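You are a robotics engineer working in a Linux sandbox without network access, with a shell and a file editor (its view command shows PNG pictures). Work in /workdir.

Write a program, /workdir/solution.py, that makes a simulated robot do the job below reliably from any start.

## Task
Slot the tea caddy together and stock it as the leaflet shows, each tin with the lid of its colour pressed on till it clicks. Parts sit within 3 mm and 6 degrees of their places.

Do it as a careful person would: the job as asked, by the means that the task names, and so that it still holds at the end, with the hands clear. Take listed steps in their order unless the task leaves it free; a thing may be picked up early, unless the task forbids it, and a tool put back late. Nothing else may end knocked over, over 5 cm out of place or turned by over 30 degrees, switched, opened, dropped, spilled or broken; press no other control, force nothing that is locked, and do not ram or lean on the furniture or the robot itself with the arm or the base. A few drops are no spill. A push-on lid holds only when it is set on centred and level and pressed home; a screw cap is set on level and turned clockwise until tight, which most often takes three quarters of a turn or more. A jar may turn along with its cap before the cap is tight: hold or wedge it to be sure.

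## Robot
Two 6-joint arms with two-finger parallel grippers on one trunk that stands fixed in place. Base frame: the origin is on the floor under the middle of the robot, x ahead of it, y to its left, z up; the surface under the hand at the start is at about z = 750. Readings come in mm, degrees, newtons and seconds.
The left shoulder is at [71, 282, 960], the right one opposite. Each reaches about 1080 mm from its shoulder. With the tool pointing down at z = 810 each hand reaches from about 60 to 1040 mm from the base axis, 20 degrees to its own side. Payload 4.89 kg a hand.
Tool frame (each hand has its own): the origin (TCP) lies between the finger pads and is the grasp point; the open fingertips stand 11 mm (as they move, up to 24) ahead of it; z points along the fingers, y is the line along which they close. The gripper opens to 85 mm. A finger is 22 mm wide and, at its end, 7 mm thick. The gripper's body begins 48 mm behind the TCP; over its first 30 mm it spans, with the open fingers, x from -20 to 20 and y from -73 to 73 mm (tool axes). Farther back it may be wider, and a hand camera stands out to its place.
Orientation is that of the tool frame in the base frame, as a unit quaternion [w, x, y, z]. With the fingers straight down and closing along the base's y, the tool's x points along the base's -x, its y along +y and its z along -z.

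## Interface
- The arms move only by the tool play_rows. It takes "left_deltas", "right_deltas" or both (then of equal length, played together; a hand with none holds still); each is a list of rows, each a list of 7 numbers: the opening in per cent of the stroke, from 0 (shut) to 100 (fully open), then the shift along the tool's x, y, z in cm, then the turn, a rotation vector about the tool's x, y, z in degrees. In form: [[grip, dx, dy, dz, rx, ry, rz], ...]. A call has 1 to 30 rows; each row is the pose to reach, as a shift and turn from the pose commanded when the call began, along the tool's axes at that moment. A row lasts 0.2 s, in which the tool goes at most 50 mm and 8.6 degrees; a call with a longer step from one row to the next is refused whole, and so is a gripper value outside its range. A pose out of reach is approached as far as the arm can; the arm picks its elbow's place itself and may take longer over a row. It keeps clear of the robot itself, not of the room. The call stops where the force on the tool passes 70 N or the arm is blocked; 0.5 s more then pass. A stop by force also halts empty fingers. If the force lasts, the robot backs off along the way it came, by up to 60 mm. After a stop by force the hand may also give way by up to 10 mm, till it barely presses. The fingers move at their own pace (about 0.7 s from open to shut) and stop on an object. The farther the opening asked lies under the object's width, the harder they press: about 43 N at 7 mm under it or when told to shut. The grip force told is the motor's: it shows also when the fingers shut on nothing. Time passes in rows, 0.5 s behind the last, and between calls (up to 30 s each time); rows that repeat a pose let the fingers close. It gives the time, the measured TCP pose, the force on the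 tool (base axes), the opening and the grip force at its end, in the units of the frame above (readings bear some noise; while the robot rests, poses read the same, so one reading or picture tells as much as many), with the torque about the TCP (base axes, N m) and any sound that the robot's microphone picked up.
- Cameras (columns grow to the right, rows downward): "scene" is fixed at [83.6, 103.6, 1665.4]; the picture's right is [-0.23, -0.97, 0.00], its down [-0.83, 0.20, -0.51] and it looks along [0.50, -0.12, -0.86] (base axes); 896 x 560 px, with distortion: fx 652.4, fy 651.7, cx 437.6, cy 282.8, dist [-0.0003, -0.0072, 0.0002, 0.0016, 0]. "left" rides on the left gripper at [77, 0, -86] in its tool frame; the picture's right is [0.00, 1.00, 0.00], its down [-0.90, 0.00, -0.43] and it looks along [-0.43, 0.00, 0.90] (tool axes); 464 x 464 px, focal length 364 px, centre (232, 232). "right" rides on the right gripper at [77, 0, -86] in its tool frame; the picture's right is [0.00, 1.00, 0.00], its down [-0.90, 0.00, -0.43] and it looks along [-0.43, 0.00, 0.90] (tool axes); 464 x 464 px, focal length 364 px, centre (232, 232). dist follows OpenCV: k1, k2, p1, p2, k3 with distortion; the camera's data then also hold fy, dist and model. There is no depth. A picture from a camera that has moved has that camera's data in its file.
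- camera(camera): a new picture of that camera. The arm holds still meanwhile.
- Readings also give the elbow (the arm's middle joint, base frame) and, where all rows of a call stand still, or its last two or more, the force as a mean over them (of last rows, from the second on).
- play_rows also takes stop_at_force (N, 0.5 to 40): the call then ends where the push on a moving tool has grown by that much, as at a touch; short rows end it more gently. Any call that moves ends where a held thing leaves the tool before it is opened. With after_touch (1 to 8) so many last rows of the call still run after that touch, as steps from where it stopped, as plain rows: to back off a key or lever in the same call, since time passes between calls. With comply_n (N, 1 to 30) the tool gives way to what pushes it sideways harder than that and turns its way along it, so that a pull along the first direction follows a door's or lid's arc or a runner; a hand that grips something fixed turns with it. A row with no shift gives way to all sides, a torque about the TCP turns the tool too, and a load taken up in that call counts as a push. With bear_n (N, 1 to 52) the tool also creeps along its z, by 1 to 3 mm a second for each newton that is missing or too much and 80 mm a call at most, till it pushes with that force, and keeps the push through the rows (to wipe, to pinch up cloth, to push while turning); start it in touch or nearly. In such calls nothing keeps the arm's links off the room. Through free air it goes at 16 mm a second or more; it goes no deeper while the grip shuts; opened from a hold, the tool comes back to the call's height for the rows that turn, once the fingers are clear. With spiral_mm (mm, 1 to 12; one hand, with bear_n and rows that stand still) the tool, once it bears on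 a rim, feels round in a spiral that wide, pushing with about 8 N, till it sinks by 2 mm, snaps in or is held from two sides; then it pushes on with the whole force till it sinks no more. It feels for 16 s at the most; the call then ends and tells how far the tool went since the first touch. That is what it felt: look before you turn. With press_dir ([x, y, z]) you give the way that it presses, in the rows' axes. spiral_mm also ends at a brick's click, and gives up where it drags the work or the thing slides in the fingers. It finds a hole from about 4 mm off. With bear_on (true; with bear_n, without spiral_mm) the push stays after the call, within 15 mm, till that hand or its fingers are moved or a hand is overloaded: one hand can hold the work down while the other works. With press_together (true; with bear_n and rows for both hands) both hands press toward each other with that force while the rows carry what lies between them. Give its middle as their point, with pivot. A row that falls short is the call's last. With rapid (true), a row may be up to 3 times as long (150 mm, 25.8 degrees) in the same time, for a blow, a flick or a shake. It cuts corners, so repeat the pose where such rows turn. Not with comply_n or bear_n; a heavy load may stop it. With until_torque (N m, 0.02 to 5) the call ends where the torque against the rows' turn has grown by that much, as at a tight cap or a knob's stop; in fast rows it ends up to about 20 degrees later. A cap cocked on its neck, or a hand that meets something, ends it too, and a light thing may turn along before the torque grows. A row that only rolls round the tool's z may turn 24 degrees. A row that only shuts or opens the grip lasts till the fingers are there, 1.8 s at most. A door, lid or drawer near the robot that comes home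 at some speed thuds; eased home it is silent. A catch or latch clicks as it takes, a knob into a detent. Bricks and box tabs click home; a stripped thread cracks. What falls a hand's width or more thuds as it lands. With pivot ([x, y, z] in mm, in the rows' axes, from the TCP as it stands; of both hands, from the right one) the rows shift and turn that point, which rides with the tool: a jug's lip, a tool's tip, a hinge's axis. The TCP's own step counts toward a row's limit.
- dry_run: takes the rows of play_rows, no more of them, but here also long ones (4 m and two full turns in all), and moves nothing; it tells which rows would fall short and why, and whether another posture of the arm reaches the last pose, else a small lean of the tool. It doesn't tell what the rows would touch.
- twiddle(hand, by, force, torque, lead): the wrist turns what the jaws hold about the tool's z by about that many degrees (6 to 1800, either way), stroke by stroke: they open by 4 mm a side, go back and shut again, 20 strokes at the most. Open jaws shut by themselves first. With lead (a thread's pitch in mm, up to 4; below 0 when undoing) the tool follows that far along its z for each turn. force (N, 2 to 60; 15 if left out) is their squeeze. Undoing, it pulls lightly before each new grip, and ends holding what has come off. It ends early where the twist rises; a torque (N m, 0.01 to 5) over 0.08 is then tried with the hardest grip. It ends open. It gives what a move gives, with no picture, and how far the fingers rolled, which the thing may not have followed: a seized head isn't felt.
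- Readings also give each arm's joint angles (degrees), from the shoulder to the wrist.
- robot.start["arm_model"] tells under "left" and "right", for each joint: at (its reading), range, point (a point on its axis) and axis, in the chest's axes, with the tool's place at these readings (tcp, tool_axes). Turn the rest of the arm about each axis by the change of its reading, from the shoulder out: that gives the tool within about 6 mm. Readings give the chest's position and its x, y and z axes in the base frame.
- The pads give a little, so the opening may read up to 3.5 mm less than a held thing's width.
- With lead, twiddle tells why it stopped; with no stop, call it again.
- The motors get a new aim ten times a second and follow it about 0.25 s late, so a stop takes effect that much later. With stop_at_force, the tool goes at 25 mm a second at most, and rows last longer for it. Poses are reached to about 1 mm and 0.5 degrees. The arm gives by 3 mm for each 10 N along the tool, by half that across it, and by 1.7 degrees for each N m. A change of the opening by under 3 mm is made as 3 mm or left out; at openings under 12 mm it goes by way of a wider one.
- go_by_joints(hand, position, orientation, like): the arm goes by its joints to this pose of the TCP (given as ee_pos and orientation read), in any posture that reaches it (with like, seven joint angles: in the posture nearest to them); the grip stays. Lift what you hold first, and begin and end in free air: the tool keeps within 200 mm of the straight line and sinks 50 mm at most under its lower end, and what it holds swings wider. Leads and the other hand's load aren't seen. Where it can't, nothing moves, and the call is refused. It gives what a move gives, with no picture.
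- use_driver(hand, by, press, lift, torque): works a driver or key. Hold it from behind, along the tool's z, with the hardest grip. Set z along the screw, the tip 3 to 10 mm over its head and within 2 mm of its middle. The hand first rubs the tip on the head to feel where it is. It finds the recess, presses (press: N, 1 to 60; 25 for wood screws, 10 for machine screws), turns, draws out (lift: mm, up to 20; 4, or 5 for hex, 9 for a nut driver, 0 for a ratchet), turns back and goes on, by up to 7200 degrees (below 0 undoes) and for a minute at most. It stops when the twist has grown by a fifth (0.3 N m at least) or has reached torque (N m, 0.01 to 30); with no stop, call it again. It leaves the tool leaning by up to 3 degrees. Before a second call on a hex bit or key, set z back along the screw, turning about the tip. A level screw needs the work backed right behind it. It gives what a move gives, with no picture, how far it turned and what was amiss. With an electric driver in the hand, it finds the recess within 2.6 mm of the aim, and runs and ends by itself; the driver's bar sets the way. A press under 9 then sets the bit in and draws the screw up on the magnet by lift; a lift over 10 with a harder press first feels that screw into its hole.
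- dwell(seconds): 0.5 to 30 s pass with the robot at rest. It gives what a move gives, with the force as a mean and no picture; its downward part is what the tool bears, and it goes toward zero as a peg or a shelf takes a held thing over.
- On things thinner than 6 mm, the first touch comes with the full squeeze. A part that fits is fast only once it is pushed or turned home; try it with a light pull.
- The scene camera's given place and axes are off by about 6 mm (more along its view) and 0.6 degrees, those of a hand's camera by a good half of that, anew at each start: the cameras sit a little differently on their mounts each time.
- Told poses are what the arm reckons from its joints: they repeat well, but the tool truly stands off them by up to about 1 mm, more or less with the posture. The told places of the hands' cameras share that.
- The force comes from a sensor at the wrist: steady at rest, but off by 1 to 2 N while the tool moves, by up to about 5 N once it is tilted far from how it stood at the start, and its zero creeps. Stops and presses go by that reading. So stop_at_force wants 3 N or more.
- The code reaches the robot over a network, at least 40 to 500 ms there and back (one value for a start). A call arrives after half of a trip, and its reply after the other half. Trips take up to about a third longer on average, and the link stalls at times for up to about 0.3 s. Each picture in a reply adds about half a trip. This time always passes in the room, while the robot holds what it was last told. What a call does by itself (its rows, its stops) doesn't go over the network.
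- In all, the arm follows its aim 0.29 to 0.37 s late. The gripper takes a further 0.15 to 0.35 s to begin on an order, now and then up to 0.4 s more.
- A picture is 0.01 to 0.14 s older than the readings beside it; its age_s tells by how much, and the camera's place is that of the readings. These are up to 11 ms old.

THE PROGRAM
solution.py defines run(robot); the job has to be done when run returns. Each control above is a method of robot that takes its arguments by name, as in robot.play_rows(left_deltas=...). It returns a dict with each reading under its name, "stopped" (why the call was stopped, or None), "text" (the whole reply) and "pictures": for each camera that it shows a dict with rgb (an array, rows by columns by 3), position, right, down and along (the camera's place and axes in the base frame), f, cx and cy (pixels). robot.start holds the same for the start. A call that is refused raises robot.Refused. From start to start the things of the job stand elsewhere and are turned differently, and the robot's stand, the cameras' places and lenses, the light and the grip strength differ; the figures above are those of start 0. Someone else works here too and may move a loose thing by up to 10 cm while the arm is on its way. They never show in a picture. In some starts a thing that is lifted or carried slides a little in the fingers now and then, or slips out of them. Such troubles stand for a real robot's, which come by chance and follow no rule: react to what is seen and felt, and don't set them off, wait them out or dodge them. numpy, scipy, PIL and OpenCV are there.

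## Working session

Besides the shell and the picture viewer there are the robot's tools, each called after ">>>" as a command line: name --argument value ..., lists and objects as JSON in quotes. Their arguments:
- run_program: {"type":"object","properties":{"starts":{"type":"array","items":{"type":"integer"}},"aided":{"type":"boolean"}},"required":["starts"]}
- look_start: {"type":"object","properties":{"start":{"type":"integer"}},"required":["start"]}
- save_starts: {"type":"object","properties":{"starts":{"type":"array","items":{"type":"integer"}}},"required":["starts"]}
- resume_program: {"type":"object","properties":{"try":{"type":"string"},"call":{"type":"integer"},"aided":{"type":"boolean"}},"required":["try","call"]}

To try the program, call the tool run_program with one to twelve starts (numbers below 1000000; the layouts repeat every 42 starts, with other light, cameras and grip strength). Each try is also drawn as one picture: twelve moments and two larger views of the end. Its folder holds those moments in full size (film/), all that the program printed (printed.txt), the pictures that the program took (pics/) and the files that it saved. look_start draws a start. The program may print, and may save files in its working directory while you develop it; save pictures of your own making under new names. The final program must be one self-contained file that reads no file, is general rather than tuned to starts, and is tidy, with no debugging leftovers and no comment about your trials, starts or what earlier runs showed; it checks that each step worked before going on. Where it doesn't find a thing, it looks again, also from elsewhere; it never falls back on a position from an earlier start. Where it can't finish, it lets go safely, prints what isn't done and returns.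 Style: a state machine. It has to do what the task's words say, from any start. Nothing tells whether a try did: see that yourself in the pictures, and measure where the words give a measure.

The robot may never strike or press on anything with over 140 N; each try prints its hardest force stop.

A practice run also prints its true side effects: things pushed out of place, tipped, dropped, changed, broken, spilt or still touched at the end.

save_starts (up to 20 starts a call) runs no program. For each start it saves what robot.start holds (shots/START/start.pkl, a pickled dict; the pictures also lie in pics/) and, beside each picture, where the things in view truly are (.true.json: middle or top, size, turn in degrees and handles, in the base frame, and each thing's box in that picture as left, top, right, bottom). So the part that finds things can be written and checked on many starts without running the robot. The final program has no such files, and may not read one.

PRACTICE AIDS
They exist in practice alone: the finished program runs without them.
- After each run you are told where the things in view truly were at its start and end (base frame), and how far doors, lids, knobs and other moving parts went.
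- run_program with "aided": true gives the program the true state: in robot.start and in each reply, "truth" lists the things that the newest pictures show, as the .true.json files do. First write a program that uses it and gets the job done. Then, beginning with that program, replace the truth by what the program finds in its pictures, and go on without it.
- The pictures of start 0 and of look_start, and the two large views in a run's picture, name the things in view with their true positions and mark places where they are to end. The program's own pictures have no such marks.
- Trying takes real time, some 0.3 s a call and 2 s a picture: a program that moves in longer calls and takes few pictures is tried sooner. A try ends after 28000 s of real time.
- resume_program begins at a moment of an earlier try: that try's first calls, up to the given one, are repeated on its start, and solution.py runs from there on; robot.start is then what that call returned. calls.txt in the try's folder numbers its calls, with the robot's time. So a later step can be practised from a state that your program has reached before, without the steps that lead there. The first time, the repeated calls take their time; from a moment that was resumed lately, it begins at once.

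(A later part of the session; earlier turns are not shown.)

```bash
cd /workdir && cat src/f_find.py src/g_stock.py src/i_plan.py
```

```text
# ---------------------------------------------------------------- finding the fixtures

def plan_view(view, image, frame, size, step):
    """An image of this view, redrawn on the xy plane of frame, from its origin on."""
    x, y = np.meshgrid(np.arange(0, size[0], step), np.arange(0, size[1], step))
    return lookup(image, view.project(apply(frame, np.stack([x, y, 0 * x], -1))))


def base_candidates(view, count=4):
    """Poses at which this view shows a patch of the base's colour, size and stripes."""
    step, corner = 4.0, np.array([0.0, -800.0, TABLE_Z + BASE_TOP])
    board = plan_view(view, view.likeness("board") * view.clear, pose(corner), (1100, 1600), step)
    value = plan_view(view, np.log(view.hsv[..., 2]), pose(corner), (1100, 1600), step)
    stripes = np.clip(3 * (ndimage.grey_closing(value, 5) - value), 0, 1) * ndimage.minimum_filter(ndimage.grey_closing(board, 5), 5)
    x, y = np.meshgrid(*[np.arange(-44, 45) * step] * 2)
    yaws, scores = np.arange(0, 180, 4.0), []
    for yaw in yaws:
        u, v, _ = np.moveaxis(np.abs(np.stack([x, y, 0 * x], -1) @ turn(Z * yaw)), -1, 0)
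        inside, near = (u < 123) & (v < 90), (u < 145) & (v < 112)
        groove = (np.abs(u % PITCH - PITCH / 2) < 5) & (u < 110) & (v < 78)
        patch = inside / inside.sum() - 0.7 * (near & ~inside) / (near & ~inside).sum()
        lines = groove / groove.sum() - inside / inside.sum()
        scores.append(cv2.filter2D(board, -1, patch.astype(np.float32), borderType=cv2.BORDER_CONSTANT)
                      + cv2.filter2D(stripes, -1, lines.astype(np.float32), borderType=cv2.BORDER_CONSTANT))
    scores, found = np.array(scores), []
    for _ in range(count):
        k, row, column = np.unravel_index(scores.argmax(), scores.shape)
        if scores[k, row, column] < 0.3:
            break
        found.append(flat(corner + (column * step, row * step, -BASE_TOP), yaws[k]))
        scores[:, max(row - 12, 0):row + 13, max(column - 12, 0):column + 13] = 0
    return found


def locate_base(view):
    """The base's pose as this view shows it, its back turned away from the robot; None if it is not there."""
    best, found = 0.45, None
    for T in base_candidates(view):
        T = sweep(GROOVED_BASE, T, [view], x=(12, 3), y=(15, 3), rz=(6, 1.5))
        T, support = refine(GROOVED_BASE, T, [view], ON_TABLE)
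        support *= min(1.0, len(GROOVED_BASE.edges(T, view)[0]) / len(GROOVED_BASE.points) + 0.2)
        if support > best:
            best, found = support, T if T[:2, 1] @ T[:2, 3] > 0 else T @ flat((0, 0, 0), 180)
    return found


def locate_table(base, views):
    """The frame of the table's front left corner; None if the views do not bear it out."""
    grid = base @ pose_grid(np.eye(4), x=(48, 4), y=(48, 4), rz=(12, 1.5)) @ inv(BASE_ON_TABLE)
    T = grid[edge_scores(TABLE, grid, views, BASE.at(base), 5.0).argmax()]
    T, support = refine(TABLE, T, views, (15, 15, 2, 0, 0, 2), BASE.at(base), (6, 4, 2))
    return flat((*T[:2, 3], TABLE_Z), heading(T[:3, 0])) if support > 0.25 else None


def locate_fixture(shape, T, views, hiders, span):
    """The pose of something that stands level within span of T, and the share of its edges borne out."""
    views = sorted(views, key=lambda view: -len(shape.edges(T, view, hiders)[0]))[:4]
    T = sweep(shape, T, views, hiders, x=(span, 5), y=(span, 5), rz=(12, 1.5))
    return refine(shape, T, views, ON_TABLE, hiders, (5, 3, 2, 1.5))


def read_leaflet(leaflet, views, hiders):
    """The colours of the tins, the pots and the clips from left to right, as the plan on the leaflet shows them."""
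    def row(height, half_size, colours):
        x, y = np.meshgrid(np.linspace(-1, 1, 5) * half_size[0], np.linspace(-1, 1, 5) * half_size[1])
        shares = np.zeros((3, 3))
        for column, view in itertools.product(range(3), views):
            points = apply(leaflet @ SHEET, np.stack([x + PLAN_MIDDLE + (column - 1) * PLAN_PITCH, y + height, 0 * x], -1))
            points = points.reshape(-1, 3)
            if not any(solid.hides(view.eye, points, 2.0).any() for solid in hiders):
                shares[column] += [lookup(view.likeness(c) * view.clear, view.project(points)).mean() for c in colours]
        orders = sorted(itertools.permutations(range(3)), key=lambda order: -shares[range(3), order].sum())
        lead = shares[range(3), orders[0]].sum() - shares[range(3), orders[1]].sum()
        return [colours[i] for i in orders[0]] if lead > 0.25 else None

    return row(PLAN_TINS, (5, 5), TEA_COLOURS), row(PLAN_POTS, (8, 5), POT_COLOURS)

# ---------------------------------------------------------------- finding loose things

def merit_of(found):
    return found[1]


def resting(shape, poses, platforms):
    """Level poses brought down on the table or the nearest platform, or tipped where they lie across its edge."""
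    poses = np.array(poses).reshape(-1, 4, 4)
    platform = min(platforms, key=lambda solid: solid.distance(poses[:, :3, 3].mean(0)))
    floor, rise = platform.T[2, 3] - platform.half[2], 2 * platform.half[2]
    corners = shape.solids[0].corners() @ poses[:, :3, :3].transpose(0, 2, 1)
    poses[:, 2, 3] = floor - corners[..., 2].min(1)
    middle = (poses[:, :3, 3] + corners.mean(1)) * (1, 1, 0) + floor * Z
    local = platform.local(middle)
    beyond = (local - np.clip(local, -platform.half, platform.half)) * (1, 1, 0) @ platform.T[:3, :3].T
    outside, away = np.linalg.norm(beyond, axis=1), unit(beyond)
    extent = ((corners - corners.mean(1, keepdims=True)) * away[:, None]).sum(2).max(1)
    tilt = np.where((outside > 0) & (outside < extent), np.degrees(np.arctan2(rise, outside + extent)), 0)
    tipping, heel = turn(np.cross(Z, away) * tilt[:, None]), middle + away * extent[:, None]
    poses[:, :3, 3] = heel + (tipping @ (poses[:, :3, 3] - heel)[..., None])[..., 0] + rise * (outside == 0)[:, None] * Z
    poses[:, :3, :3] = tipping @ poses[:, :3, :3]
    return poses


def colour_share(shape, T, colour, views, hiders=()):
    """How much of the thing's visible body shows that colour."""
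    skin, shares = shape.solids[0].skin(min(4.0, shape.solids[0].half.min() / 2)), []
    for view in views:
        eye = apply(inv(T), view.eye)
        seen = ~np.any([solid.hides(eye, skin, -0.3) for solid in shape.solids], 0)
        points = apply(T, skin[seen & (shape.solids[0].distance(skin + unit(eye - skin)) > 0.15)])
        uv = view.project(points[view.sees(points, hiders)])
        shares.extend(lookup(view.likeness(colour), uv))
    return float(np.sum(shares)) / max(len(shares), 20)


def colour_peaks(colour, size, height, views, table, known, count):
    """Places on the table where the views agree on a patch of that colour at that height, among no known things."""
    step, frame, sums = 3.0, table @ pose((0, 0, height)), 0
    for view in views:
        free = view.clear * ~view.cover(known, 2)
        image = view.likeness(colour) * (view.cover(TABLE.at(table)) if colour == "white" else 1)
        sums = sums + plan_view(view, np.dstack([image * free, free]), frame, (TABLE_WIDTH, 800), step)
    votes = ndimage.gaussian_filter(sums[..., 0] / (sums[..., 1] + 0.7), size / 4 / step)
    rows, columns = np.nonzero((votes == ndimage.maximum_filter(votes, 9)) & (votes > 0.03))
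    return [apply(table, (columns[i] * step, rows[i] * step, 0)) for i in np.argsort(-votes[rows, columns])[:count]]


def stances(shape, place, platforms, stance):
    """Poses in which a thing may rest, turned by stance, with its middle near this place."""
    oblong = not shape.solids[0].cylinder or stance[2, 2] < 0.5
    span, step = (12, 2) if shape is CLIP else (27, 3)
    level = pose_grid(pose(place), x=(span, step), y=(span, step), **({"rz": (90, 7.5)} if oblong else {}))
    return resting(shape, level @ pose(axes=stance) @ pose(-shape.solids[0].T[:3, 3]), platforms)


def best_of(shape, poses, views, hiders, tolerance):
    """Of many poses near each other, the one whose edges fit best."""
    groups = np.round(poses[:, :3, 0] / 0.5) @ (1, 10, 100)
    scores = np.zeros(len(poses))
    for group in np.unique(groups):
        scores[groups == group] = edge_scores(shape, poses[groups == group], views, hiders, tolerance, 60)
    return poses[scores.argmax()]


def nearest_views(views, place, count, hiders=()):
    """The views that show a place best: near, and with nothing in the way."""
    marks = place + np.vstack([18 * np.eye(3), -18 * np.eye(3)[:2]])
    merits = [view.sees(marks, hiders).mean() ** 2 / np.linalg.norm(view.eye - place) for view in views]
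    return [views[i] for i in np.argsort(merits)[::-1][:count] if merits[i] > 0]


def fit_loose(shape, colour, T, views, hiders, play=None):
    """The pose fitted from near T, and a merit from 0 to 1 for how well edges and colour bear it out.

    With play, the thing keeps its height and tilt; it may shift so far along its x and y and turn so far."""
    slack = (6, 6, 2, 5, 5, 0) if shape.solids[0].cylinder else (5, 5, 3, 8, 8, 8) if shape is CLIP else (3, 2, 2, 2, 1, 1)
    about = T
    if play is not None:
        slack, about = (*play[:2], 0.05, 0.05, 0.05, min(play[2], slack[5])), flat(T[:3, 3], heading(T[:3, 0]))
    T, support = refine(shape, T, views, slack, hiders, (3, 2.5, 2, 1.5), about=about)
    return T, support * min(1.0, colour_share(shape, T, colour, views, hiders) / 0.55)


def slot_contrast(clip, height, views, hiders):
    """How clearly the views show a slot along a clip's narrow face at that height; None if they do not show the face."""
    x, y = np.meshgrid(np.linspace(-15, 15, 12), np.linspace(-3.6, 3.6, 13))
    points = apply(clip, np.stack([x, y, height + 0 * x], -1))
    outward = clip[:3, 2] * np.sign(height - CLIP_HEIGHT / 2)
    contrasts = []
    for view in views:
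        seen = view.sees(points.reshape(-1, 3), hiders).reshape(x.shape).all(0)
        if seen.sum() > 4 and angle_between(outward, view.eye - points[6, 6]) < 62:
            profile = np.median(lookup(view.smooth, view.project(points[:, seen])).sum(2), 1)
            bends = profile - np.linspace(profile[0], profile[-1], len(profile))
            contrasts.append(np.ptp(bends) / (profile.max() + 30))
    return max(contrasts, default=None)


def fit_near(shape, colour, place, views, platforms, fins, known):
    """The likeliest pose of a loose thing whose middle is near this place, and its merit."""
    starts = [stances(shape, place, platforms, stance) for stance in [np.eye(3)] + [turn(X * 90)] * (shape is CLIP)]
    if shape is CLIP:
        starts += [pose_grid(fin.T @ pose((0, 0, FIN_TOP / 2 - CLIP_DEPTH)), x=(8, 2), z=(2, 2))
                   for fin in fins if fin.distance(place) < 20]
    return max((fit_loose(shape, colour, best_of(shape, poses, views, known, 2.5), views, known) for poses in starts), key=merit_of)


def find_loose(shape, colour, views, table, platforms, fins, known):
    """The likeliest pose of a loose thing among the known solids, and its merit."""
    size, height = 2 * shape.solids[0].half[0], min(2 * shape.solids[0].half[2], 20)
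    height = POT_HEIGHT + 5 if shape is POT and colour == "white" else height
    best = None, 0.0
    for place in colour_peaks(colour, size, height, views, table, known, 8):
        near = nearest_views(views, place + height * Z, 5, known)
        found = fit_near(shape, colour, place, near, platforms, fins, known) if near else best
        if near and 0.3 < found[1] < 0.8:
            middle = apply(found[0], shape.solids[0].T[:3, 3])
            found = max(found, fit_near(shape, colour, middle, near, platforms, fins, known), key=merit_of)
        if found[1] > best[1] and TABLE.solids[0].distance(apply(inv(table), found[0][:3, 3]) * (1, 1, 0)) < 2:
            best = found
        if best[1] > 0.7:
            break
    return best


# ---------------------------------------------------------------- planning a move

Grasp = collections.namedtuple("Grasp", "tool width cost twist", defaults=[0.0])
Kind = collections.namedtuple("Kind", "turns grasps entry push play")
Plan = collections.namedtuple("Plan", "arm grasp opening turn target cost")
APPROACH, JAW_PLAY, RELEASE_PLAY, LEAST_GAP = 75.0, 11.0, 6.5, 0.7


def pinch(tip, axes, width, cost):
    """The grasp that brings the middle of the fingertips to tip when they have closed to width."""
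    return Grasp(pose(np.asarray(tip) - fingertip(width) * axes[:, 2], axes), width, cost)


def from_above(width, floors, leans, places=(0,), yaw=0.0, cost=0.0):
    """Grasps whose fingertips reach down to one of the floors, the first of which is the best."""
    return [pinch((x, 0, floor + FINGER_HALF_WIDTH * abs(np.sin(np.radians(lean)))), hand_down(yaw, lean), width,
                  cost + abs(lean) / 6 + abs(floor - floors[0]) / 2 + abs(x) / 6)
            for floor, lean, x in itertools.product(floors, leans, places)]


def slanted_clip_grasps():
    """Grasps by a clip's ends that keep clear of the table both while it lies and when it stands."""
    grasps = []
    for slant, back, side in itertools.product((25, 35, 45, 55, 65), (0, 3), (90, -90)):
        sine, cosine = np.sin(np.radians(slant)), np.cos(np.radians(slant))
        tip = (0, 4.0 - back - FINGER_HALF_WIDTH * cosine, 1.5 + FINGER_HALF_WIDTH * sine)
        grasps.append(pinch(tip, turn(X * slant) @ hand_down(side), 40, back + abs(slant - 45) / 10))
    return grasps


LEANS = (0, 15, -15, 28, -28, 38, -38, 48, -48)
ROUND, TWO_WAYS = np.arange(0, 360, 15), (0, 180)
KINDS = {SHORT_WALL: Kind(TWO_WAYS, from_above(5, (30,), LEANS), 14, 18, (0.5, 0.3, 0.1)),
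         LONG_WALL: Kind(TWO_WAYS, from_above(5, (20,), LEANS), 44, 22, (0.5, 0.3, 0.1)),
         TALL_WALL: Kind(TWO_WAYS, from_above(5, (78,), LEANS), 44, 22, (0.5, 0.3, 0.1)),
         TIN: Kind(ROUND, from_above(52, (48.5, 53), LEANS) + from_above(48, (65,), (0,), cost=1), 44, 0, (5, 5, 0)),
         POT: Kind(ROUND, from_above(50, (49, 56), LEANS), 48, 0, (5, 5, 0)),
         LID: Kind(ROUND, from_above(54.6, (2, 5, 7.5), LEANS), 13, 22, (3, 3, 0)),
         CLIP: Kind(TWO_WAYS, from_above(11, (5, 9), LEANS, (0, 9, -9)), 18, 25, (10, 0.3, 0.3))}
END_GRASPS = from_above(40, (4, 9), LEANS, yaw=90)
SLANTED_GRASPS = slanted_clip_grasps()
LYING_GRASPS = [pinch((0, depth - FINGER_HALF_WIDTH * abs(np.sin(np.radians(lean))), CLIP_HEIGHT / 2),
                      turn(X * 90) @ hand_down(yaw, lean), 40 if yaw % 180 else CLIP_HEIGHT, 4 - depth + abs(lean) / 6)
                for depth in (3.5, 1.0) for yaw in (90, 270, 0, 180) for lean in LEANS[:5]]
# The fingers come askew to a standing clip and turn it square as they shut.
TWISTING_GRASPS = [grasp._replace(twist=twist, cost=grasp.cost + abs(twist) / 5)
                   for grasp in from_above(11, (4,), LEANS) for twist in (22, -22, 42, -42)]


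def jaws(width, play):
    """An opening that leaves this much play; the gripper does not go straight to the smallest ones."""
    return max(width + play, 12.5)


def headroom(thing, T):
    """How far a thing is raised from T to be clear of its place and of all that may stand on the table."""
    return max(KINDS[thing.shape].entry + 45, TABLE_Z + 100 - T[2, 3])


class Planner:
    """Chooses the arm and the grasp with which a thing can be both picked up and put down."""

    def __init__(self, cell, thing, ignoring=()):
        self.cell, self.thing, self.kind = cell, thing, KINDS[thing.shape]
        self.room = cell.room((thing, *ignoring))
        self.turns = np.array([flat((0, 0, 0), angle) for angle in self.kind.turns])

    def cheapest(self, arm, poses, ways, opening, start):
        """The least cost of working at one of the tool poses, coming and going by the ways, and that pose's index."""
        stops = [poses + np.c_[way, np.zeros(len(poses))][:, :, None] * (0, 0, 0, 1) for way in ways]
        spare = np.min([arm.arm_clearance(stop, self.room) for stop in [poses] + stops], 0)
        swing = np.degrees(Rotation.from_matrix(start[:3, :3].T @ poses[:, :3, :3]).magnitude())
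        bounds = np.where((spare > 0) & (poses[:, 2, 2] < -0.3), np.maximum(20 - spare, 0) / 6 + swing / 150, np.inf)
        points, best = hand_points(round(opening)), (np.inf, 0)
        for i in bounds.argsort():
            if bounds[i] + 2 >= best[0]:
                break
            gap = arm.hand_clearance(poses[i], points, self.room)[0]
            if gap > LEAST_GAP:
                path = [between(poses[i], stop[i], share) for stop in stops for share in (0.1, 0.25, 0.5, 1)]
                passing = arm.hand_clearance(path, points, self.room).min()
                if passing > LEAST_GAP:
                    best = min(best, (bounds[i] + 12 / min(passing, 8) + 4 / min(gap, 8), i))
        return best

    def pick(self, arm, grasp, T):
        """The cost of taking the thing from T with this grasp, and the turn and the opening that go with it."""
        poses = T @ self.turns @ flat((0, 0, 0), grasp.twist) @ grasp.tool
        ways = [-APPROACH * poses[:, :3, 2], np.tile(headroom(self.thing, T) * Z, (len(poses), 1))]
        span = grasp.width + 2 * self.thing.shape.solids[0].half[0] * abs(np.sin(np.radians(grasp.twist)))
        for play, extra in ((JAW_PLAY, 0), (RELEASE_PLAY, 4)):
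            cost, i = self.cheapest(arm, poses, ways, jaws(span, play), arm.aim)
            if cost < np.inf:
                break
        return cost + extra, self.turns[i], jaws(span, play)

    def place(self, arm, in_hand, width, targets, start):
        """The cost of the best way to put the thing, held like this, on one of the targets, and its pose there."""
        places = (np.array(targets)[:, None] @ self.turns).reshape(-1, 4, 4)
        ways = [np.array([headroom(self.thing, T) * Z for T in places])]
        cost, i = self.cheapest(arm, places @ inv(in_hand), ways, jaws(width, RELEASE_PLAY), start)
        return cost, places[i]

    def plan(self, grasps, targets, source=None):
        """The cheapest plan that takes the thing to one of the targets, or None."""
        source = self.thing.T if source is None else source
        best, least = None, np.inf
        options = [(grasp.cost + (4 if arm.side < 0 else 0), arm, grasp) for arm in self.cell.arms if arm.calibrated
                   for grasp in grasps]
        for cost, arm, grasp in sorted(options, key=lambda option: option[0]):
            if cost + 4 > least or not len(targets):
                break
            picking, turned, opening = self.pick(arm, grasp, source)
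            if cost + picking + 2 < least:
                placing, target = self.place(arm, inv(grasp.tool), grasp.width, targets, source @ turned @ grasp.tool)
                if cost + picking + placing < least:
                    least = cost + picking + placing
                    best = Plan(arm, grasp, opening, turned, target, least)
        return best

    def free_spots(self, count=5):
        """Places on the table or the tray with the most room round them, well within reach."""
        cell = self.cell
        u, v = np.meshgrid(np.arange(60, TABLE_WIDTH - 60, 15), np.arange(45, 520, 15))
        places = apply(cell.table.T, np.stack([u, v, 0 * u], -1).reshape(-1, 3))
        beyond = np.abs(apply(inv(cell.tray.T), places))[:, :2] - TRAY.solids[0].half[:2]
        places[:, 2] += TRAY_TOP * (beyond.max(1) < 0)
        solids = [s for s in self.room if s.distance(places - 3 * Z).min() > 0 or s.T[2, 3] > TABLE_Z + TRAY_TOP]
        room = nearest(places + 10 * Z, solids, 110.0)
        merits = np.where((np.abs(beyond.max(1)) > 34) & (room > 42), room, -np.inf)
        span = np.linalg.norm(places - cell.left.shoulder, axis=1)
        merits -= np.maximum(np.maximum(span - 800, 380 - span), 0) / 2
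        spots = []
        while len(spots) < count and merits.max() > -np.inf:
            spots.append(places[merits.argmax()])
            merits[np.linalg.norm(places - spots[-1], axis=1) < 70] = -np.inf
        return spots

    def resting_places(self, lying=False):
        """Poses in which the thing can be set down for a while."""
        cell, shape = self.cell, self.thing.shape
        if shape in RACK_WALLS:
            slots = [cell.rack.T @ rack_slot(i) for i in range(len(RACK_WALLS))]
            walls = [part.T[:3, 3] for part in cell.things([self.thing]) if part.shape in RACK_WALLS]
            gaps = [min([np.linalg.norm(slot[:3, 3] - wall) for wall in walls] + [90]) for slot in slots]
            return [slot for slot, gap in zip(slots, gaps) if gap > max(max(gaps) - 5, 25)]
        yaws = (0,) if shape.solids[0].cylinder else range(0, 360 if lying else 180, 30)
        stance = pose(axes=turn(X * 90 * lying)) @ pose(-shape.solids[0].T[:3, 3])
        return [resting(shape, flat(spot, yaw) @ stance, cell.platforms()[:1])[0] for spot in self.free_spots() for yaw in yaws]

    def stopover(self, goal=None):
        """A plan that sets the thing down out of the way, and so that it can go on from there to goal; or None."""
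        def first(grasps, places, good):
            while places:
                plan = self.plan(grasps, places)
                if plan is None or good(plan.target):
                    return plan
                places = [T for T in places if min(max(apart(T @ turned, plan.target)) for turned in self.turns) > 1]
            return None

        def handy(T):
            return goal is None or self.plan(self.kind.grasps, [goal], T) is not None

        cell, stands = self.cell, self.resting_places()
        if self.thing.shape is not CLIP:
            return first(self.kind.grasps, stands, handy)
        if upright(self.thing.T):
            free = nearest(self.thing.middle, cell.tray.solids[1:]) > 25
            return first(self.kind.grasps + END_GRASPS + TWISTING_GRASPS * int(free), stands, handy)
        return (first(SLANTED_GRASPS, stands, handy)
                or first(LYING_GRASPS, self.resting_places(lying=True), lambda T: self.plan(SLANTED_GRASPS, stands, T)))
```

```bash
cd /workdir && cat src/z_job.py
```

```text
# ---------------------------------------------------------------- the job

# Where on the table the hand's camera looks, and along which line of sight: at first, and if something is still missing.
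SURVEY = [(400, 70, (0.1, 0, -1)), (610, 80, (0.4, 0, -1)), (570, 300, (0.4, 0.1, -1)), (440, 260, (0, 0, -1)),
          (540, 430, (0.35, 0.45, -1)), (380, 500, (0, 0.7, -1)), (200, 400, (0, 0.1, -1)), (200, 400, (0.5, 0.2, -1))]
SECOND_SURVEY = [(100, 300, (0, 0, -1)), (200, 100, (0, 0, -1)), (360, 60, (0, 0.5, -1)), (520, 50, (0, 0.4, -1)),
                 (650, 50, (0.2, 0.3, -1)), (650, 200, (0.2, -0.4, -1)), (650, 380, (0.2, 0, -1)), (500, 200, (-0.3, 0, -1)),
                 (600, 540, (0.2, 0.2, -1)), (400, 420, (0, 0, -1)), (400, 560, (-0.2, 0.8, -1))]
WALL_NAMES = {SHORT_WALL: "short wall", LONG_WALL: "long wall", TALL_WALL: "tall wall"}
MOST_SETBACKS, MOST_TRIES = 25, 12
PLACE_TOLERANCE, TURN_TOLERANCE = 2.3, 4.5
SLOT_CONTRAST = 0.12
CLICKS = ("snap", "click")


class Step:
    """One part of the leaflet: a thing and its place on the base; of a lid, also the tin that it closes."""

    def __init__(self, thing, base, place, tin=None):
        self.thing, self.base, self.place, self.tin = thing, base, place, tin
        self.done, self.clicked = False, False
        self.tries = self.presses = 0

    @property
    def goal(self):
        return self.base.T @ self.place

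    @property
    def unpressed(self):
        return self.tin is not None and not self.clicked

    @property
    def aim(self):
        """Where the thing is brought: to its goal, but a loose lid to just where its tin stands."""
        return shifted(self.goal, (self.tin.T - self.goal)[:3, 3] * (1, 1, 0)) if self.unpressed else self.goal

    def error(self, T):
        """How far the middle of the thing at T is beside and above its goal, and by what angle it is turned."""
        shape, offset = self.thing.shape, inv(self.goal) @ T
        x, y, z = apply(offset, shape.solids[0].T[:3, 3]) - shape.solids[0].T[:3, 3]
        yaw = 0.0 if shape.solids[0].cylinder else wrap(heading(offset[:3, 0]), 180)
        return np.hypot(x, y), z, np.hypot(angle_between(offset[:3, 2], Z), yaw)

    def sits(self, T):
        beside, above, angle = self.error(T)
        return beside < PLACE_TOLERANCE and abs(above) < PLACE_TOLERANCE and angle < TURN_TOLERANCE

    def wants_pressing(self):
        beside, above, angle = self.error(self.thing.T)
        proud = self.unpressed or above > PLACE_TOLERANCE or angle > TURN_TOLERANCE
        return KINDS[self.thing.shape].push > 0 and proud and beside < 3 and above < 9 and angle < 12


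class Job:
    """The state machine: each state is a method that returns the next one."""

    def __init__(self, robot):
        self.cell = Cell(robot)
        self.arm = self.cell.left
        self.views, self.rounds, self.steps = [], [], []
        self.step = self.thing = self.plan = self.target = self.origin = None
        self.final, self.relocated, self.misses, self.setbacks, self.trouble = False, False, 0, 0, None

    def advance(self, state):
        try:
            return state()
        except (Trouble, self.cell.robot.Refused) as trouble:
            self.trouble = trouble
            self.setbacks += 1
            return self.recover if self.setbacks <= MOST_SETBACKS else self.finish

    # Getting to know the table

    def find_caddy(self):
        cell, arm = self.cell, self.cell.left
        below = arm.shoulder * (1, 0.4, 0) + (400, 0, TABLE_Z)
        hint = locate_base(View(cell.robot.camera(camera="scene")["pictures"]["scene"]))
        places = ([] if hint is None else [hint[:3, 3]]) + [below + (0, y, 0) for y in (0, -200, 200, 400)]
        for place in places:
            views = [cell.look(arm, place, 480, toward=-Z)]
            base = locate_base(views[0])
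            if base is None:
                continue
            views.append(cell.look(arm, apply(base, (-40, -20, 0)), 480, toward=-Z, unlike=views, spread=15))
            base, _ = refine(GROOVED_BASE, base, views, ON_TABLE, reaches=(6, 3, 2))
            table = locate_table(base, views)
            if table is not None:
                cell.base.T, cell.table.T, self.views = base, table, views
                cell.unexplored = [STOCK_AREA.moved(table), LEAFLET_AREA.moved(table)]
                return self.calibrate
        raise Trouble("the base is not to be seen")

    def calibrate(self):
        self.views += self.cell.calibrate(self.cell.left)
        self.rounds = [SURVEY, SECOND_SURVEY]
        return self.survey

    def survey(self):
        cell, table = self.cell, self.cell.table.T
        if not self.rounds:
            raise Trouble(self.trouble)
        for u, v, toward in self.rounds.pop(0):
            try:
                self.views.append(cell.look(cell.left, apply(table, (u, v, 20)), 370, toward=table[:3, :3] @ toward))
            except NoWay:
                continue
        return self.find_stock if self.steps else self.map_fixtures

    def map_fixtures(self):
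        cell, views = self.cell, self.views
        known = cell.base.solids
        table, _ = refine(TABLE, cell.table.T, views, (5, 5, 0.5, 0, 0, 1), known, (4, 2))
        found = []
        for shape, start, span in ((FULL_RACK, RACK_ON_TABLE, 60), (TRAY, TRAY_ON_TABLE, 40), (LEAFLET, LEAFLET_ON_TABLE, 70)):
            T, support = locate_fixture(shape, table @ start, views, known, span)
            if support < 0.3:
                self.trouble = "the rack, the tray or the leaflet is not to be seen"
                return self.survey
            known += shape.at(T)
            found.append(T)
        height = (found[0][2, 3] + cell.base.T[2, 3]) / 2
        for thing, T in zip((cell.table, cell.rack, cell.tray, cell.leaflet), [table] + found):
            thing.T = flat((*T[:2, 3], height), heading(T[:3, 0]))
        cell.parts = [Thing(WALL_NAMES[shape], shape, cell.rack.T @ rack_slot(i), "wood") for i, shape in enumerate(RACK_WALLS)]
        cell.balance(cell.left, views)
        return self.list_steps

    def list_steps(self):
        cell = self.cell
        teas, sundries = read_leaflet(cell.leaflet.T, self.views, cell.hiders([cell.leaflet]))
        if teas is None or sundries is None:
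            self.trouble = "the leaflet cannot be read"
            return self.survey
        walls = cell.parts[::-1]
        tins = [Thing(f"{colour} tin", TIN, colour=colour) for colour in teas]
        lids = [Thing(f"{colour} lid", LID, colour=colour) for colour in teas]
        pots = [Thing(f"{colour} pot", POT, colour=colour) for colour in sundries]
        clips = [Thing(f"{colour} name clip", CLIP, colour=colour) for colour in sundries]
        cell.parts += lids + tins + pots + clips

        def row(things, y, z, under=(None,) * 3):
            return [Step(thing, cell.base, flat((x, y, z)), tin) for thing, x, tin in zip(things, (-PITCH, 0, PITCH), under)]

        self.steps = ([Step(wall, cell.base, place) for wall, (_, place) in zip(walls, WALL_PLACES)]
                      + row(clips, -PITCH, WALL_TOP - CLIP_DEPTH) + row(tins, PITCH / 2, BASE_TOP)
                      + row(lids, PITCH / 2, BASE_TOP + LID_SEAT, tins) + row(pots, -PITCH / 2, BASE_TOP))
        return self.find_stock

    def find_stock(self):
        """Looks in the views for all parts whose place is not known, and takes a closer look at doubtful ones."""
        cell = self.cell
        for thing in [part for part in cell.parts if part.T is None]:
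            for looks in range(4):
                thing.T, merit = cell.find(thing, self.views)
                if merit > SURE or merit < 0.25 or looks == 3:
                    break
                self.views.append(cell.inspect(cell.left, thing, self.views[-1:]))
                thing.T = None
            if merit < (SURE if self.rounds else SEEN):
                thing.T = None
        if self.rounds and any(part.T is None for part in cell.parts):
            return self.survey
        cell.unexplored = []
        return self.next_step if cell.right.calibrated or self.step else self.calibrate_right

    def calibrate_right(self):
        """Calibrates the right hand while the base is still bare; where that fails, the left one works alone."""
        cell, arm = self.cell, self.cell.right
        for _ in range(2):
            try:
                cell.balance(arm, [cell.look(arm, apply(cell.tray.T, -50 * X), 370, without=cell.parts)])
                cell.calibrate(arm)
                break
            except Trouble:
                cell.relocate(cell.left, cell.base)
        return self.next_step

    def lose(self, thing):
        """Starts a search for a part that is not where it was thought to be: round that place, then all over the table."""
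        cell = self.cell
        self.trouble, self.setbacks = f"the {thing.name} is not to be found", self.setbacks + (1 if thing.T is not None else 8)
        self.views, self.rounds = [], [SURVEY, SECOND_SURVEY]
        if thing.T is not None:
            u, v, _ = apply(inv(cell.table.T), thing.middle)
            self.rounds.insert(0, [(u, v, (0, 0, -1)), (u - 40, v + 50, (0.4, -0.2, -1)), (u + 40, v - 50, (0.2, 0.4, -1))])
        thing.T, thing.strayed, cell.unexplored = None, True, [STOCK_AREA.moved(cell.table.T)]
        return self.survey if self.setbacks <= MOST_SETBACKS else self.finish

    def bear_out(self, thing):
        """Looks closely at a part, twice if need be, and notes its pose. Returns whether it is there."""
        cell, self.views = self.cell, []
        for _ in range(2):
            self.views.append(cell.inspect(cell.left, thing, self.views))
            for carrier in (cell.base, cell.rack):
                if thing in cell.riders(carrier) and cell.has_moved(cell.left, carrier, self.views):
                    self.views = [cell.inspect(cell.left, thing)]
            T, merit = cell.fit(thing, self.views)
            if merit > SURE or merit < 0.25:
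                break
        if merit > SEEN:
            thing.T, thing.seen = T, True
        return merit > SEEN

    # Carrying out a step

    def next_step(self):
        self.step = next((step for step in self.steps if not step.done), None)
        if self.step is None:
            return self.review
        if self.step.tries >= MOST_TRIES:
            return self.finish
        self.thing = self.step.thing
        return self.sight if self.thing.T is not None else self.lose(self.thing)

    def sight(self):
        """Makes sure of the thing and of its neighbours."""
        cell, thing = self.cell, self.thing
        if not self.bear_out(thing):
            return self.lose(thing)
        if thing.shape is CLIP:
            self.orient_clip(thing)
        views, placed = self.views, [step.thing for step in self.steps if step.done]
        near = [part for part in cell.things([thing] + placed)
                if part in cell.parts and np.linalg.norm(part.middle - thing.middle) < 180]
        for part in cell.amiss(near, views):
            if not self.bear_out(part):
                return self.lose(part)
        self.views = views
        return self.choose

    def orient_clip(self, clip):
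        """Makes the clip's pose tell which of its narrow faces is the open one."""
        cell = self.cell
        if not upright(clip.T) and clip.T[2, 2] > -0.8:
            self.views.append(cell.inspect(cell.left, clip, self.views))
            clip.T, _ = cell.fit(clip, self.views)
        mouth, bridge = (slot_contrast(clip.T, height, self.views, cell.hiders([clip])) for height in (0, CLIP_HEIGHT))
        if (SLOT_CONTRAST if bridge is None else bridge) > (SLOT_CONTRAST if mouth is None else mouth):
            clip.T = clip.T @ pose(CLIP_HEIGHT * Z, turn(X * 180))

    def choose(self):
        """Plans the next move: to the goal, else to a handier place, else clearing away a neighbour."""
        cell, thing, step = self.cell, self.thing, self.step
        planner, wanted = Planner(cell, thing), thing is step.thing
        step.tries += 1
        self.plan = planner.plan(KINDS[thing.shape].grasps, [step.aim]) if wanted else None
        self.final = self.plan is not None
        self.plan = self.plan or planner.stopover(step.aim if wanted else None)
        if self.plan:
            self.arm, thing.T = self.plan.arm, thing.T @ self.plan.turn
            self.head_for(self.plan.target)
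            return self.pick
        placed = [step.thing for step in self.steps if step.done]
        others = [part for part in cell.things([thing] + placed) if part in cell.parts]
        others.sort(key=lambda part: part.solids[0].distance(thing.middle))
        for count in range(1, 4):
            for chosen in itertools.combinations(others[:5], count):
                if Planner(cell, thing, chosen).stopover():
                    self.thing = next((other for other in chosen if Planner(cell, other).stopover()), chosen[0])
                    return self.sight
        raise Trouble(f"the {thing.name} cannot be got at")

    def head_for(self, target):
        self.target = inv(self.step.aim) @ target if self.final else target

    @property
    def destination(self):
        return self.step.aim @ self.target if self.final else self.target

    def pick(self):
        cell, arm, thing, grasp = self.cell, self.arm, self.thing, self.plan.grasp
        twist = flat((0, 0, 0), grasp.twist)
        cell.go(arm, thing.T @ twist @ grasp.tool @ pose(-APPROACH * Z), grip=self.plan.opening)
        view = arm.picture()
        T, merit = cell.fit_level(thing, thing.T, [view])
        if merit < SEEN or np.linalg.norm(apply(T, thing.shape.solids[0].T[:3, 3]) - thing.middle) > 5:
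            raise Trouble(f"the {thing.name} is no longer where it was")
        thing.T, _ = cell.fit(thing, self.views + [view])
        if arm is cell.right:
            thing.T, _ = cell.fit_level(thing, thing.T, [view])
        tool = thing.T @ twist @ grasp.tool
        if arm.feel(tool @ pose(-50 * Z), tool, force=8, step=4.5) and apart(arm.tool, tool)[0] > 3.5:
            raise Trouble(f"a finger met something beside the {thing.name}")
        arm.set_grip(0)
        if not arm.holds(grasp.width):
            arm.set_grip(min(max(self.plan.opening, arm.opening + RELEASE_PLAY), STROKE))
            raise Trouble(f"the fingers missed the {thing.name}")
        thing.T = thing.T @ twist
        thing.in_hand, thing.width, arm.load = inv(arm.aim) @ thing.T, grasp.width, thing
        self.origin, self.misses, self.relocated = thing.T, 0, False
        arm.move(shifted(arm.aim, headroom(thing, thing.T) * Z), step=20)
        return self.carry

    def carry(self):
        """Brings the thing over its destination and looks at both from there."""
        cell, arm, thing, step = self.cell, self.arm, self.thing, self.step
        cell.go(arm, shifted(self.destination, headroom(thing, self.destination) * Z) @ inv(thing.in_hand))
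        view, before = arm.picture(), thing.in_hand
        in_hand = cell.fit_held(thing, view)
        thing.in_hand = before if in_hand is None else in_hand
        if self.final and not cell.follow(cell.base, [view]) and not self.relocated:
            self.relocated = True
            cell.relocate(arm, cell.base)
            return self.replan
        if self.final and step.unpressed:
            T, merit = cell.fit_level(step.tin, step.tin.T, [view])
            if merit > SURE:
                step.tin.T = between(step.tin.T, T, 0.6)
        gap, angle = apart(before, thing.in_hand)
        return self.replan if gap > 5 or angle > 4 else self.insert

    def replan(self):
        """Checks that the destination can still be reached with the thing as it is held now."""
        arm, thing = self.arm, self.thing
        cost, target = Planner(self.cell, thing).place(arm, thing.in_hand, thing.width, [self.destination], arm.aim)
        if self.final and (cost == np.inf or self.misses > 2):
            return self.put_back
        if cost < np.inf:
            self.head_for(target)
        return self.carry

    def put_back(self):
        """Gives up the destination for now and chooses a place where the thing can be let go."""
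        arm, thing = self.arm, self.thing
        planner = Planner(self.cell, thing)
        cost, target = planner.place(arm, thing.in_hand, thing.width, [self.origin], arm.aim)
        if cost == np.inf or apart(self.origin, self.destination)[0] < 1:
            places = [T for T in planner.resting_places() if apart(T, self.destination)[0] > 20]
            cost, target = planner.place(arm, thing.in_hand, thing.width, places or [self.origin], arm.aim)
        self.final, self.target, self.misses = False, target if cost < np.inf else self.origin, 0
        return self.carry

    def insert(self):
        """Lowers the thing until it touches, works it in if it has caught on an edge, and pushes it home."""
        arm, thing, kind = self.arm, self.thing, KINDS[self.thing.shape]
        seat = self.destination @ inv(thing.in_hand)
        fitted = thing.shape in RACK_WALLS or self.final and kind.push > 0
        arm.heard.clear()

        def lower():
            if not (arm.aim[2, 3] > seat[2, 3] + 6 and arm.feel(shifted(arm.aim, (seat[2, 3] + 5 - arm.aim[2, 3]) * Z), force=7, step=4.5)):
                arm.feel(shifted(arm.aim, (seat[2, 3] - 9 - arm.aim[2, 3]) * Z), force=6, step=1.5)
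            return arm.tool[2, 3] - seat[2, 3]

        arm.move(shifted(seat, (kind.entry + 25) * Z), step=20)
        short = lower()
        for _ in range(2 * fitted):
            if short > 6:
                arm.grope(3.5)
                short = lower()
        if short > 14 or short > 6 and fitted and thing.shape not in RACK_WALLS:
            self.misses, self.relocated = self.misses + 1, False
            arm.move(shifted(arm.aim, max(headroom(thing, self.destination) - short, 20) * Z), step=20)
            return self.carry if self.misses < 2 else self.put_back
        if self.final and kind.push:
            arm.feel(shifted(arm.aim, -(min(max(short, 0), 3) + 0.4 * kind.push) * Z), force=kind.push, step=1.5)
        return self.release

    def release(self):
        arm, thing = self.arm, self.thing
        if self.final and self.step.tin is not None:
            self.step.clicked |= any(word in sound for sound in arm.heard for word in CLICKS)
        thing.T = shifted(self.destination, ((arm.tool @ thing.in_hand) - self.destination)[:3, 3] * (1, 1, 0))
        thing.in_hand, thing.seen, arm.load = None, False, None
        arm.set_grip(jaws(thing.width, RELEASE_PLAY))
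        arm.move(shifted(arm.aim, headroom(thing, thing.T) * Z), step=20)
        return self.check

    def check(self):
        """Looks at what has been set down; a step is done only when its part is seen to sit in its place."""
        cell, thing, step = self.cell, self.thing, self.step
        if not self.final:
            return self.next_step if thing is step.thing or self.bear_out(thing) else self.lose(thing)
        views = []
        for _ in range(2):
            views.append(cell.inspect(self.arm, thing, views))
            if cell.has_moved(self.arm, cell.base, views):
                views = [cell.inspect(self.arm, thing)]
            T, merit = self.measure(step, views)
            if merit > SURE and step.sits(T):
                break
        if merit < SEEN:
            return self.lose(thing)
        thing.T, thing.seen = step.goal if thing.shape in RACK_WALLS and step.sits(T) else T, True
        if step.clicked:
            step.tin.T = shifted(step.tin.T, (T - step.tin.T)[:3, 3] * (1, 1, 0))
        if step.wants_pressing() and step.presses < 3:
            return self.press
        step.done = step.sits(T) and not step.unpressed
        self.trouble = self.trouble if step.done else f"the {thing.name} does not sit in its place"
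        return self.next_step

    def measure(self, step, views):
        """The pose of a part in the caddy and its merit: right down in its seat, unless another pose fits clearly better."""
        home = self.cell.fit_level(step.thing, step.aim, views, KINDS[step.thing.shape].play)
        free = self.cell.fit(step.thing, views)
        return free if free[1] > home[1] + 0.1 else home

    def press(self):
        """Presses a part home with the shut fingertips."""
        cell, arm, thing, step = self.cell, self.arm, self.thing, self.step
        step.presses += 1
        planner, top = Planner(cell, thing), 2 * thing.shape.solids[0].half[2]
        level = pose(thing.T[:3, 3], step.goal[:3, :3])
        for grasp in from_above(0, (top,), LEANS):
            cost, T = planner.place(arm, inv(grasp.tool), 0, [level], arm.aim)
            if cost < np.inf:
                tool = T @ grasp.tool
                cell.go(arm, shifted(tool, 40 * Z), grip=0)
                arm.heard.clear()
                arm.move(shifted(tool, 10 * Z), step=20)
                arm.feel(shifted(tool, -25 * Z), force=30 + 3 * step.presses, step=1.5)
                step.clicked |= step.tin is not None and any(word in sound for sound in arm.heard for word in CLICKS)
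                arm.move(shifted(tool, 50 * Z), step=20)
                break
        return self.check

    # Setbacks and the end

    def recover(self):
        """After a setback: sees what the hand still holds, backs off, and takes the step up again."""
        cell, arm, thing = self.cell, self.arm, self.arm.load
        arm.play([arm.aim] * 3)
        if thing is not None and arm.opening > 2:
            thing.width = arm.opening
            arm.feel(shifted(arm.aim, max(TABLE_Z + 110 - (arm.aim @ thing.in_hand)[2, 3], 5) * Z), force=25, step=4.5)
            self.misses += 1
            return self.replan if self.misses < 3 else self.put_back
        if thing is not None:
            thing.T, thing.in_hand, arm.load = arm.tool @ thing.in_hand, None, None
        if arm.aim[2, 3] < TABLE_Z + 140:
            arm.feel(arm.aim @ pose(-50 * Z), force=25, step=4.5)
        if thing is not None:
            return self.lose(thing)
        return self.next_step if self.steps else self.find_caddy

    def review(self):
        """Looks the stocked caddy over once more; a part that seems amiss is checked again."""
        cell, views = self.cell, []
        for x, y, toward in ((0, -45, (0, 0.45, -1)), (0, 20, (0.2, 0, -1))):
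            views.append(cell.look(cell.left, apply(cell.base.T, (x, y, 70)), 270, toward=cell.base.T[:3, :3] @ toward,
                                   without=cell.parts))
        if cell.has_moved(cell.left, cell.base, views):
            raise Trouble("the base has been moved")
        for step in self.steps:
            if step.thing.shape in (CLIP, LID, POT) and step.tries < MOST_TRIES:
                T, merit = self.measure(step, views)
                if merit < SEEN or not step.sits(T):
                    step.done, step.tries = False, step.tries + 4
                    self.step, self.thing, self.arm, self.final = step, step.thing, cell.left, True
                    return self.check
        return self.finish

    def finish(self):
        """Lets go of what is still held, takes the hands clear and says what is not done."""
        cell = self.cell
        for arm in cell.arms:
            try:
                if arm.load is not None:
                    arm.load.T, arm.load.in_hand, arm.load = None, None, None
                    arm.feel(shifted(arm.aim, (TABLE_Z - arm.aim[2, 3]) * Z), force=6, step=4.5)
                    arm.set_grip(arm.opening + 2 * JAW_PLAY)
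                    arm.move(shifted(arm.aim, 120 * Z), step=20)
                if cell.table.T is not None and not arm.parked:
                    cell.park(arm)
            except (Trouble, cell.robot.Refused) as trouble:
                print(f"The {arm.hand} hand could not be taken clear: {trouble}.")
        undone = [step.thing.name for step in self.steps if not step.done]
        if undone or not self.steps:
            print(f"Not done: {', '.join(undone) or 'the whole job'} ({self.trouble}).")
        else:
            print("The caddy is put together and stocked.")


def run(robot):
    job = Job(robot)
    state = job.find_caddy
    while state:
        state = job.advance(state)
```

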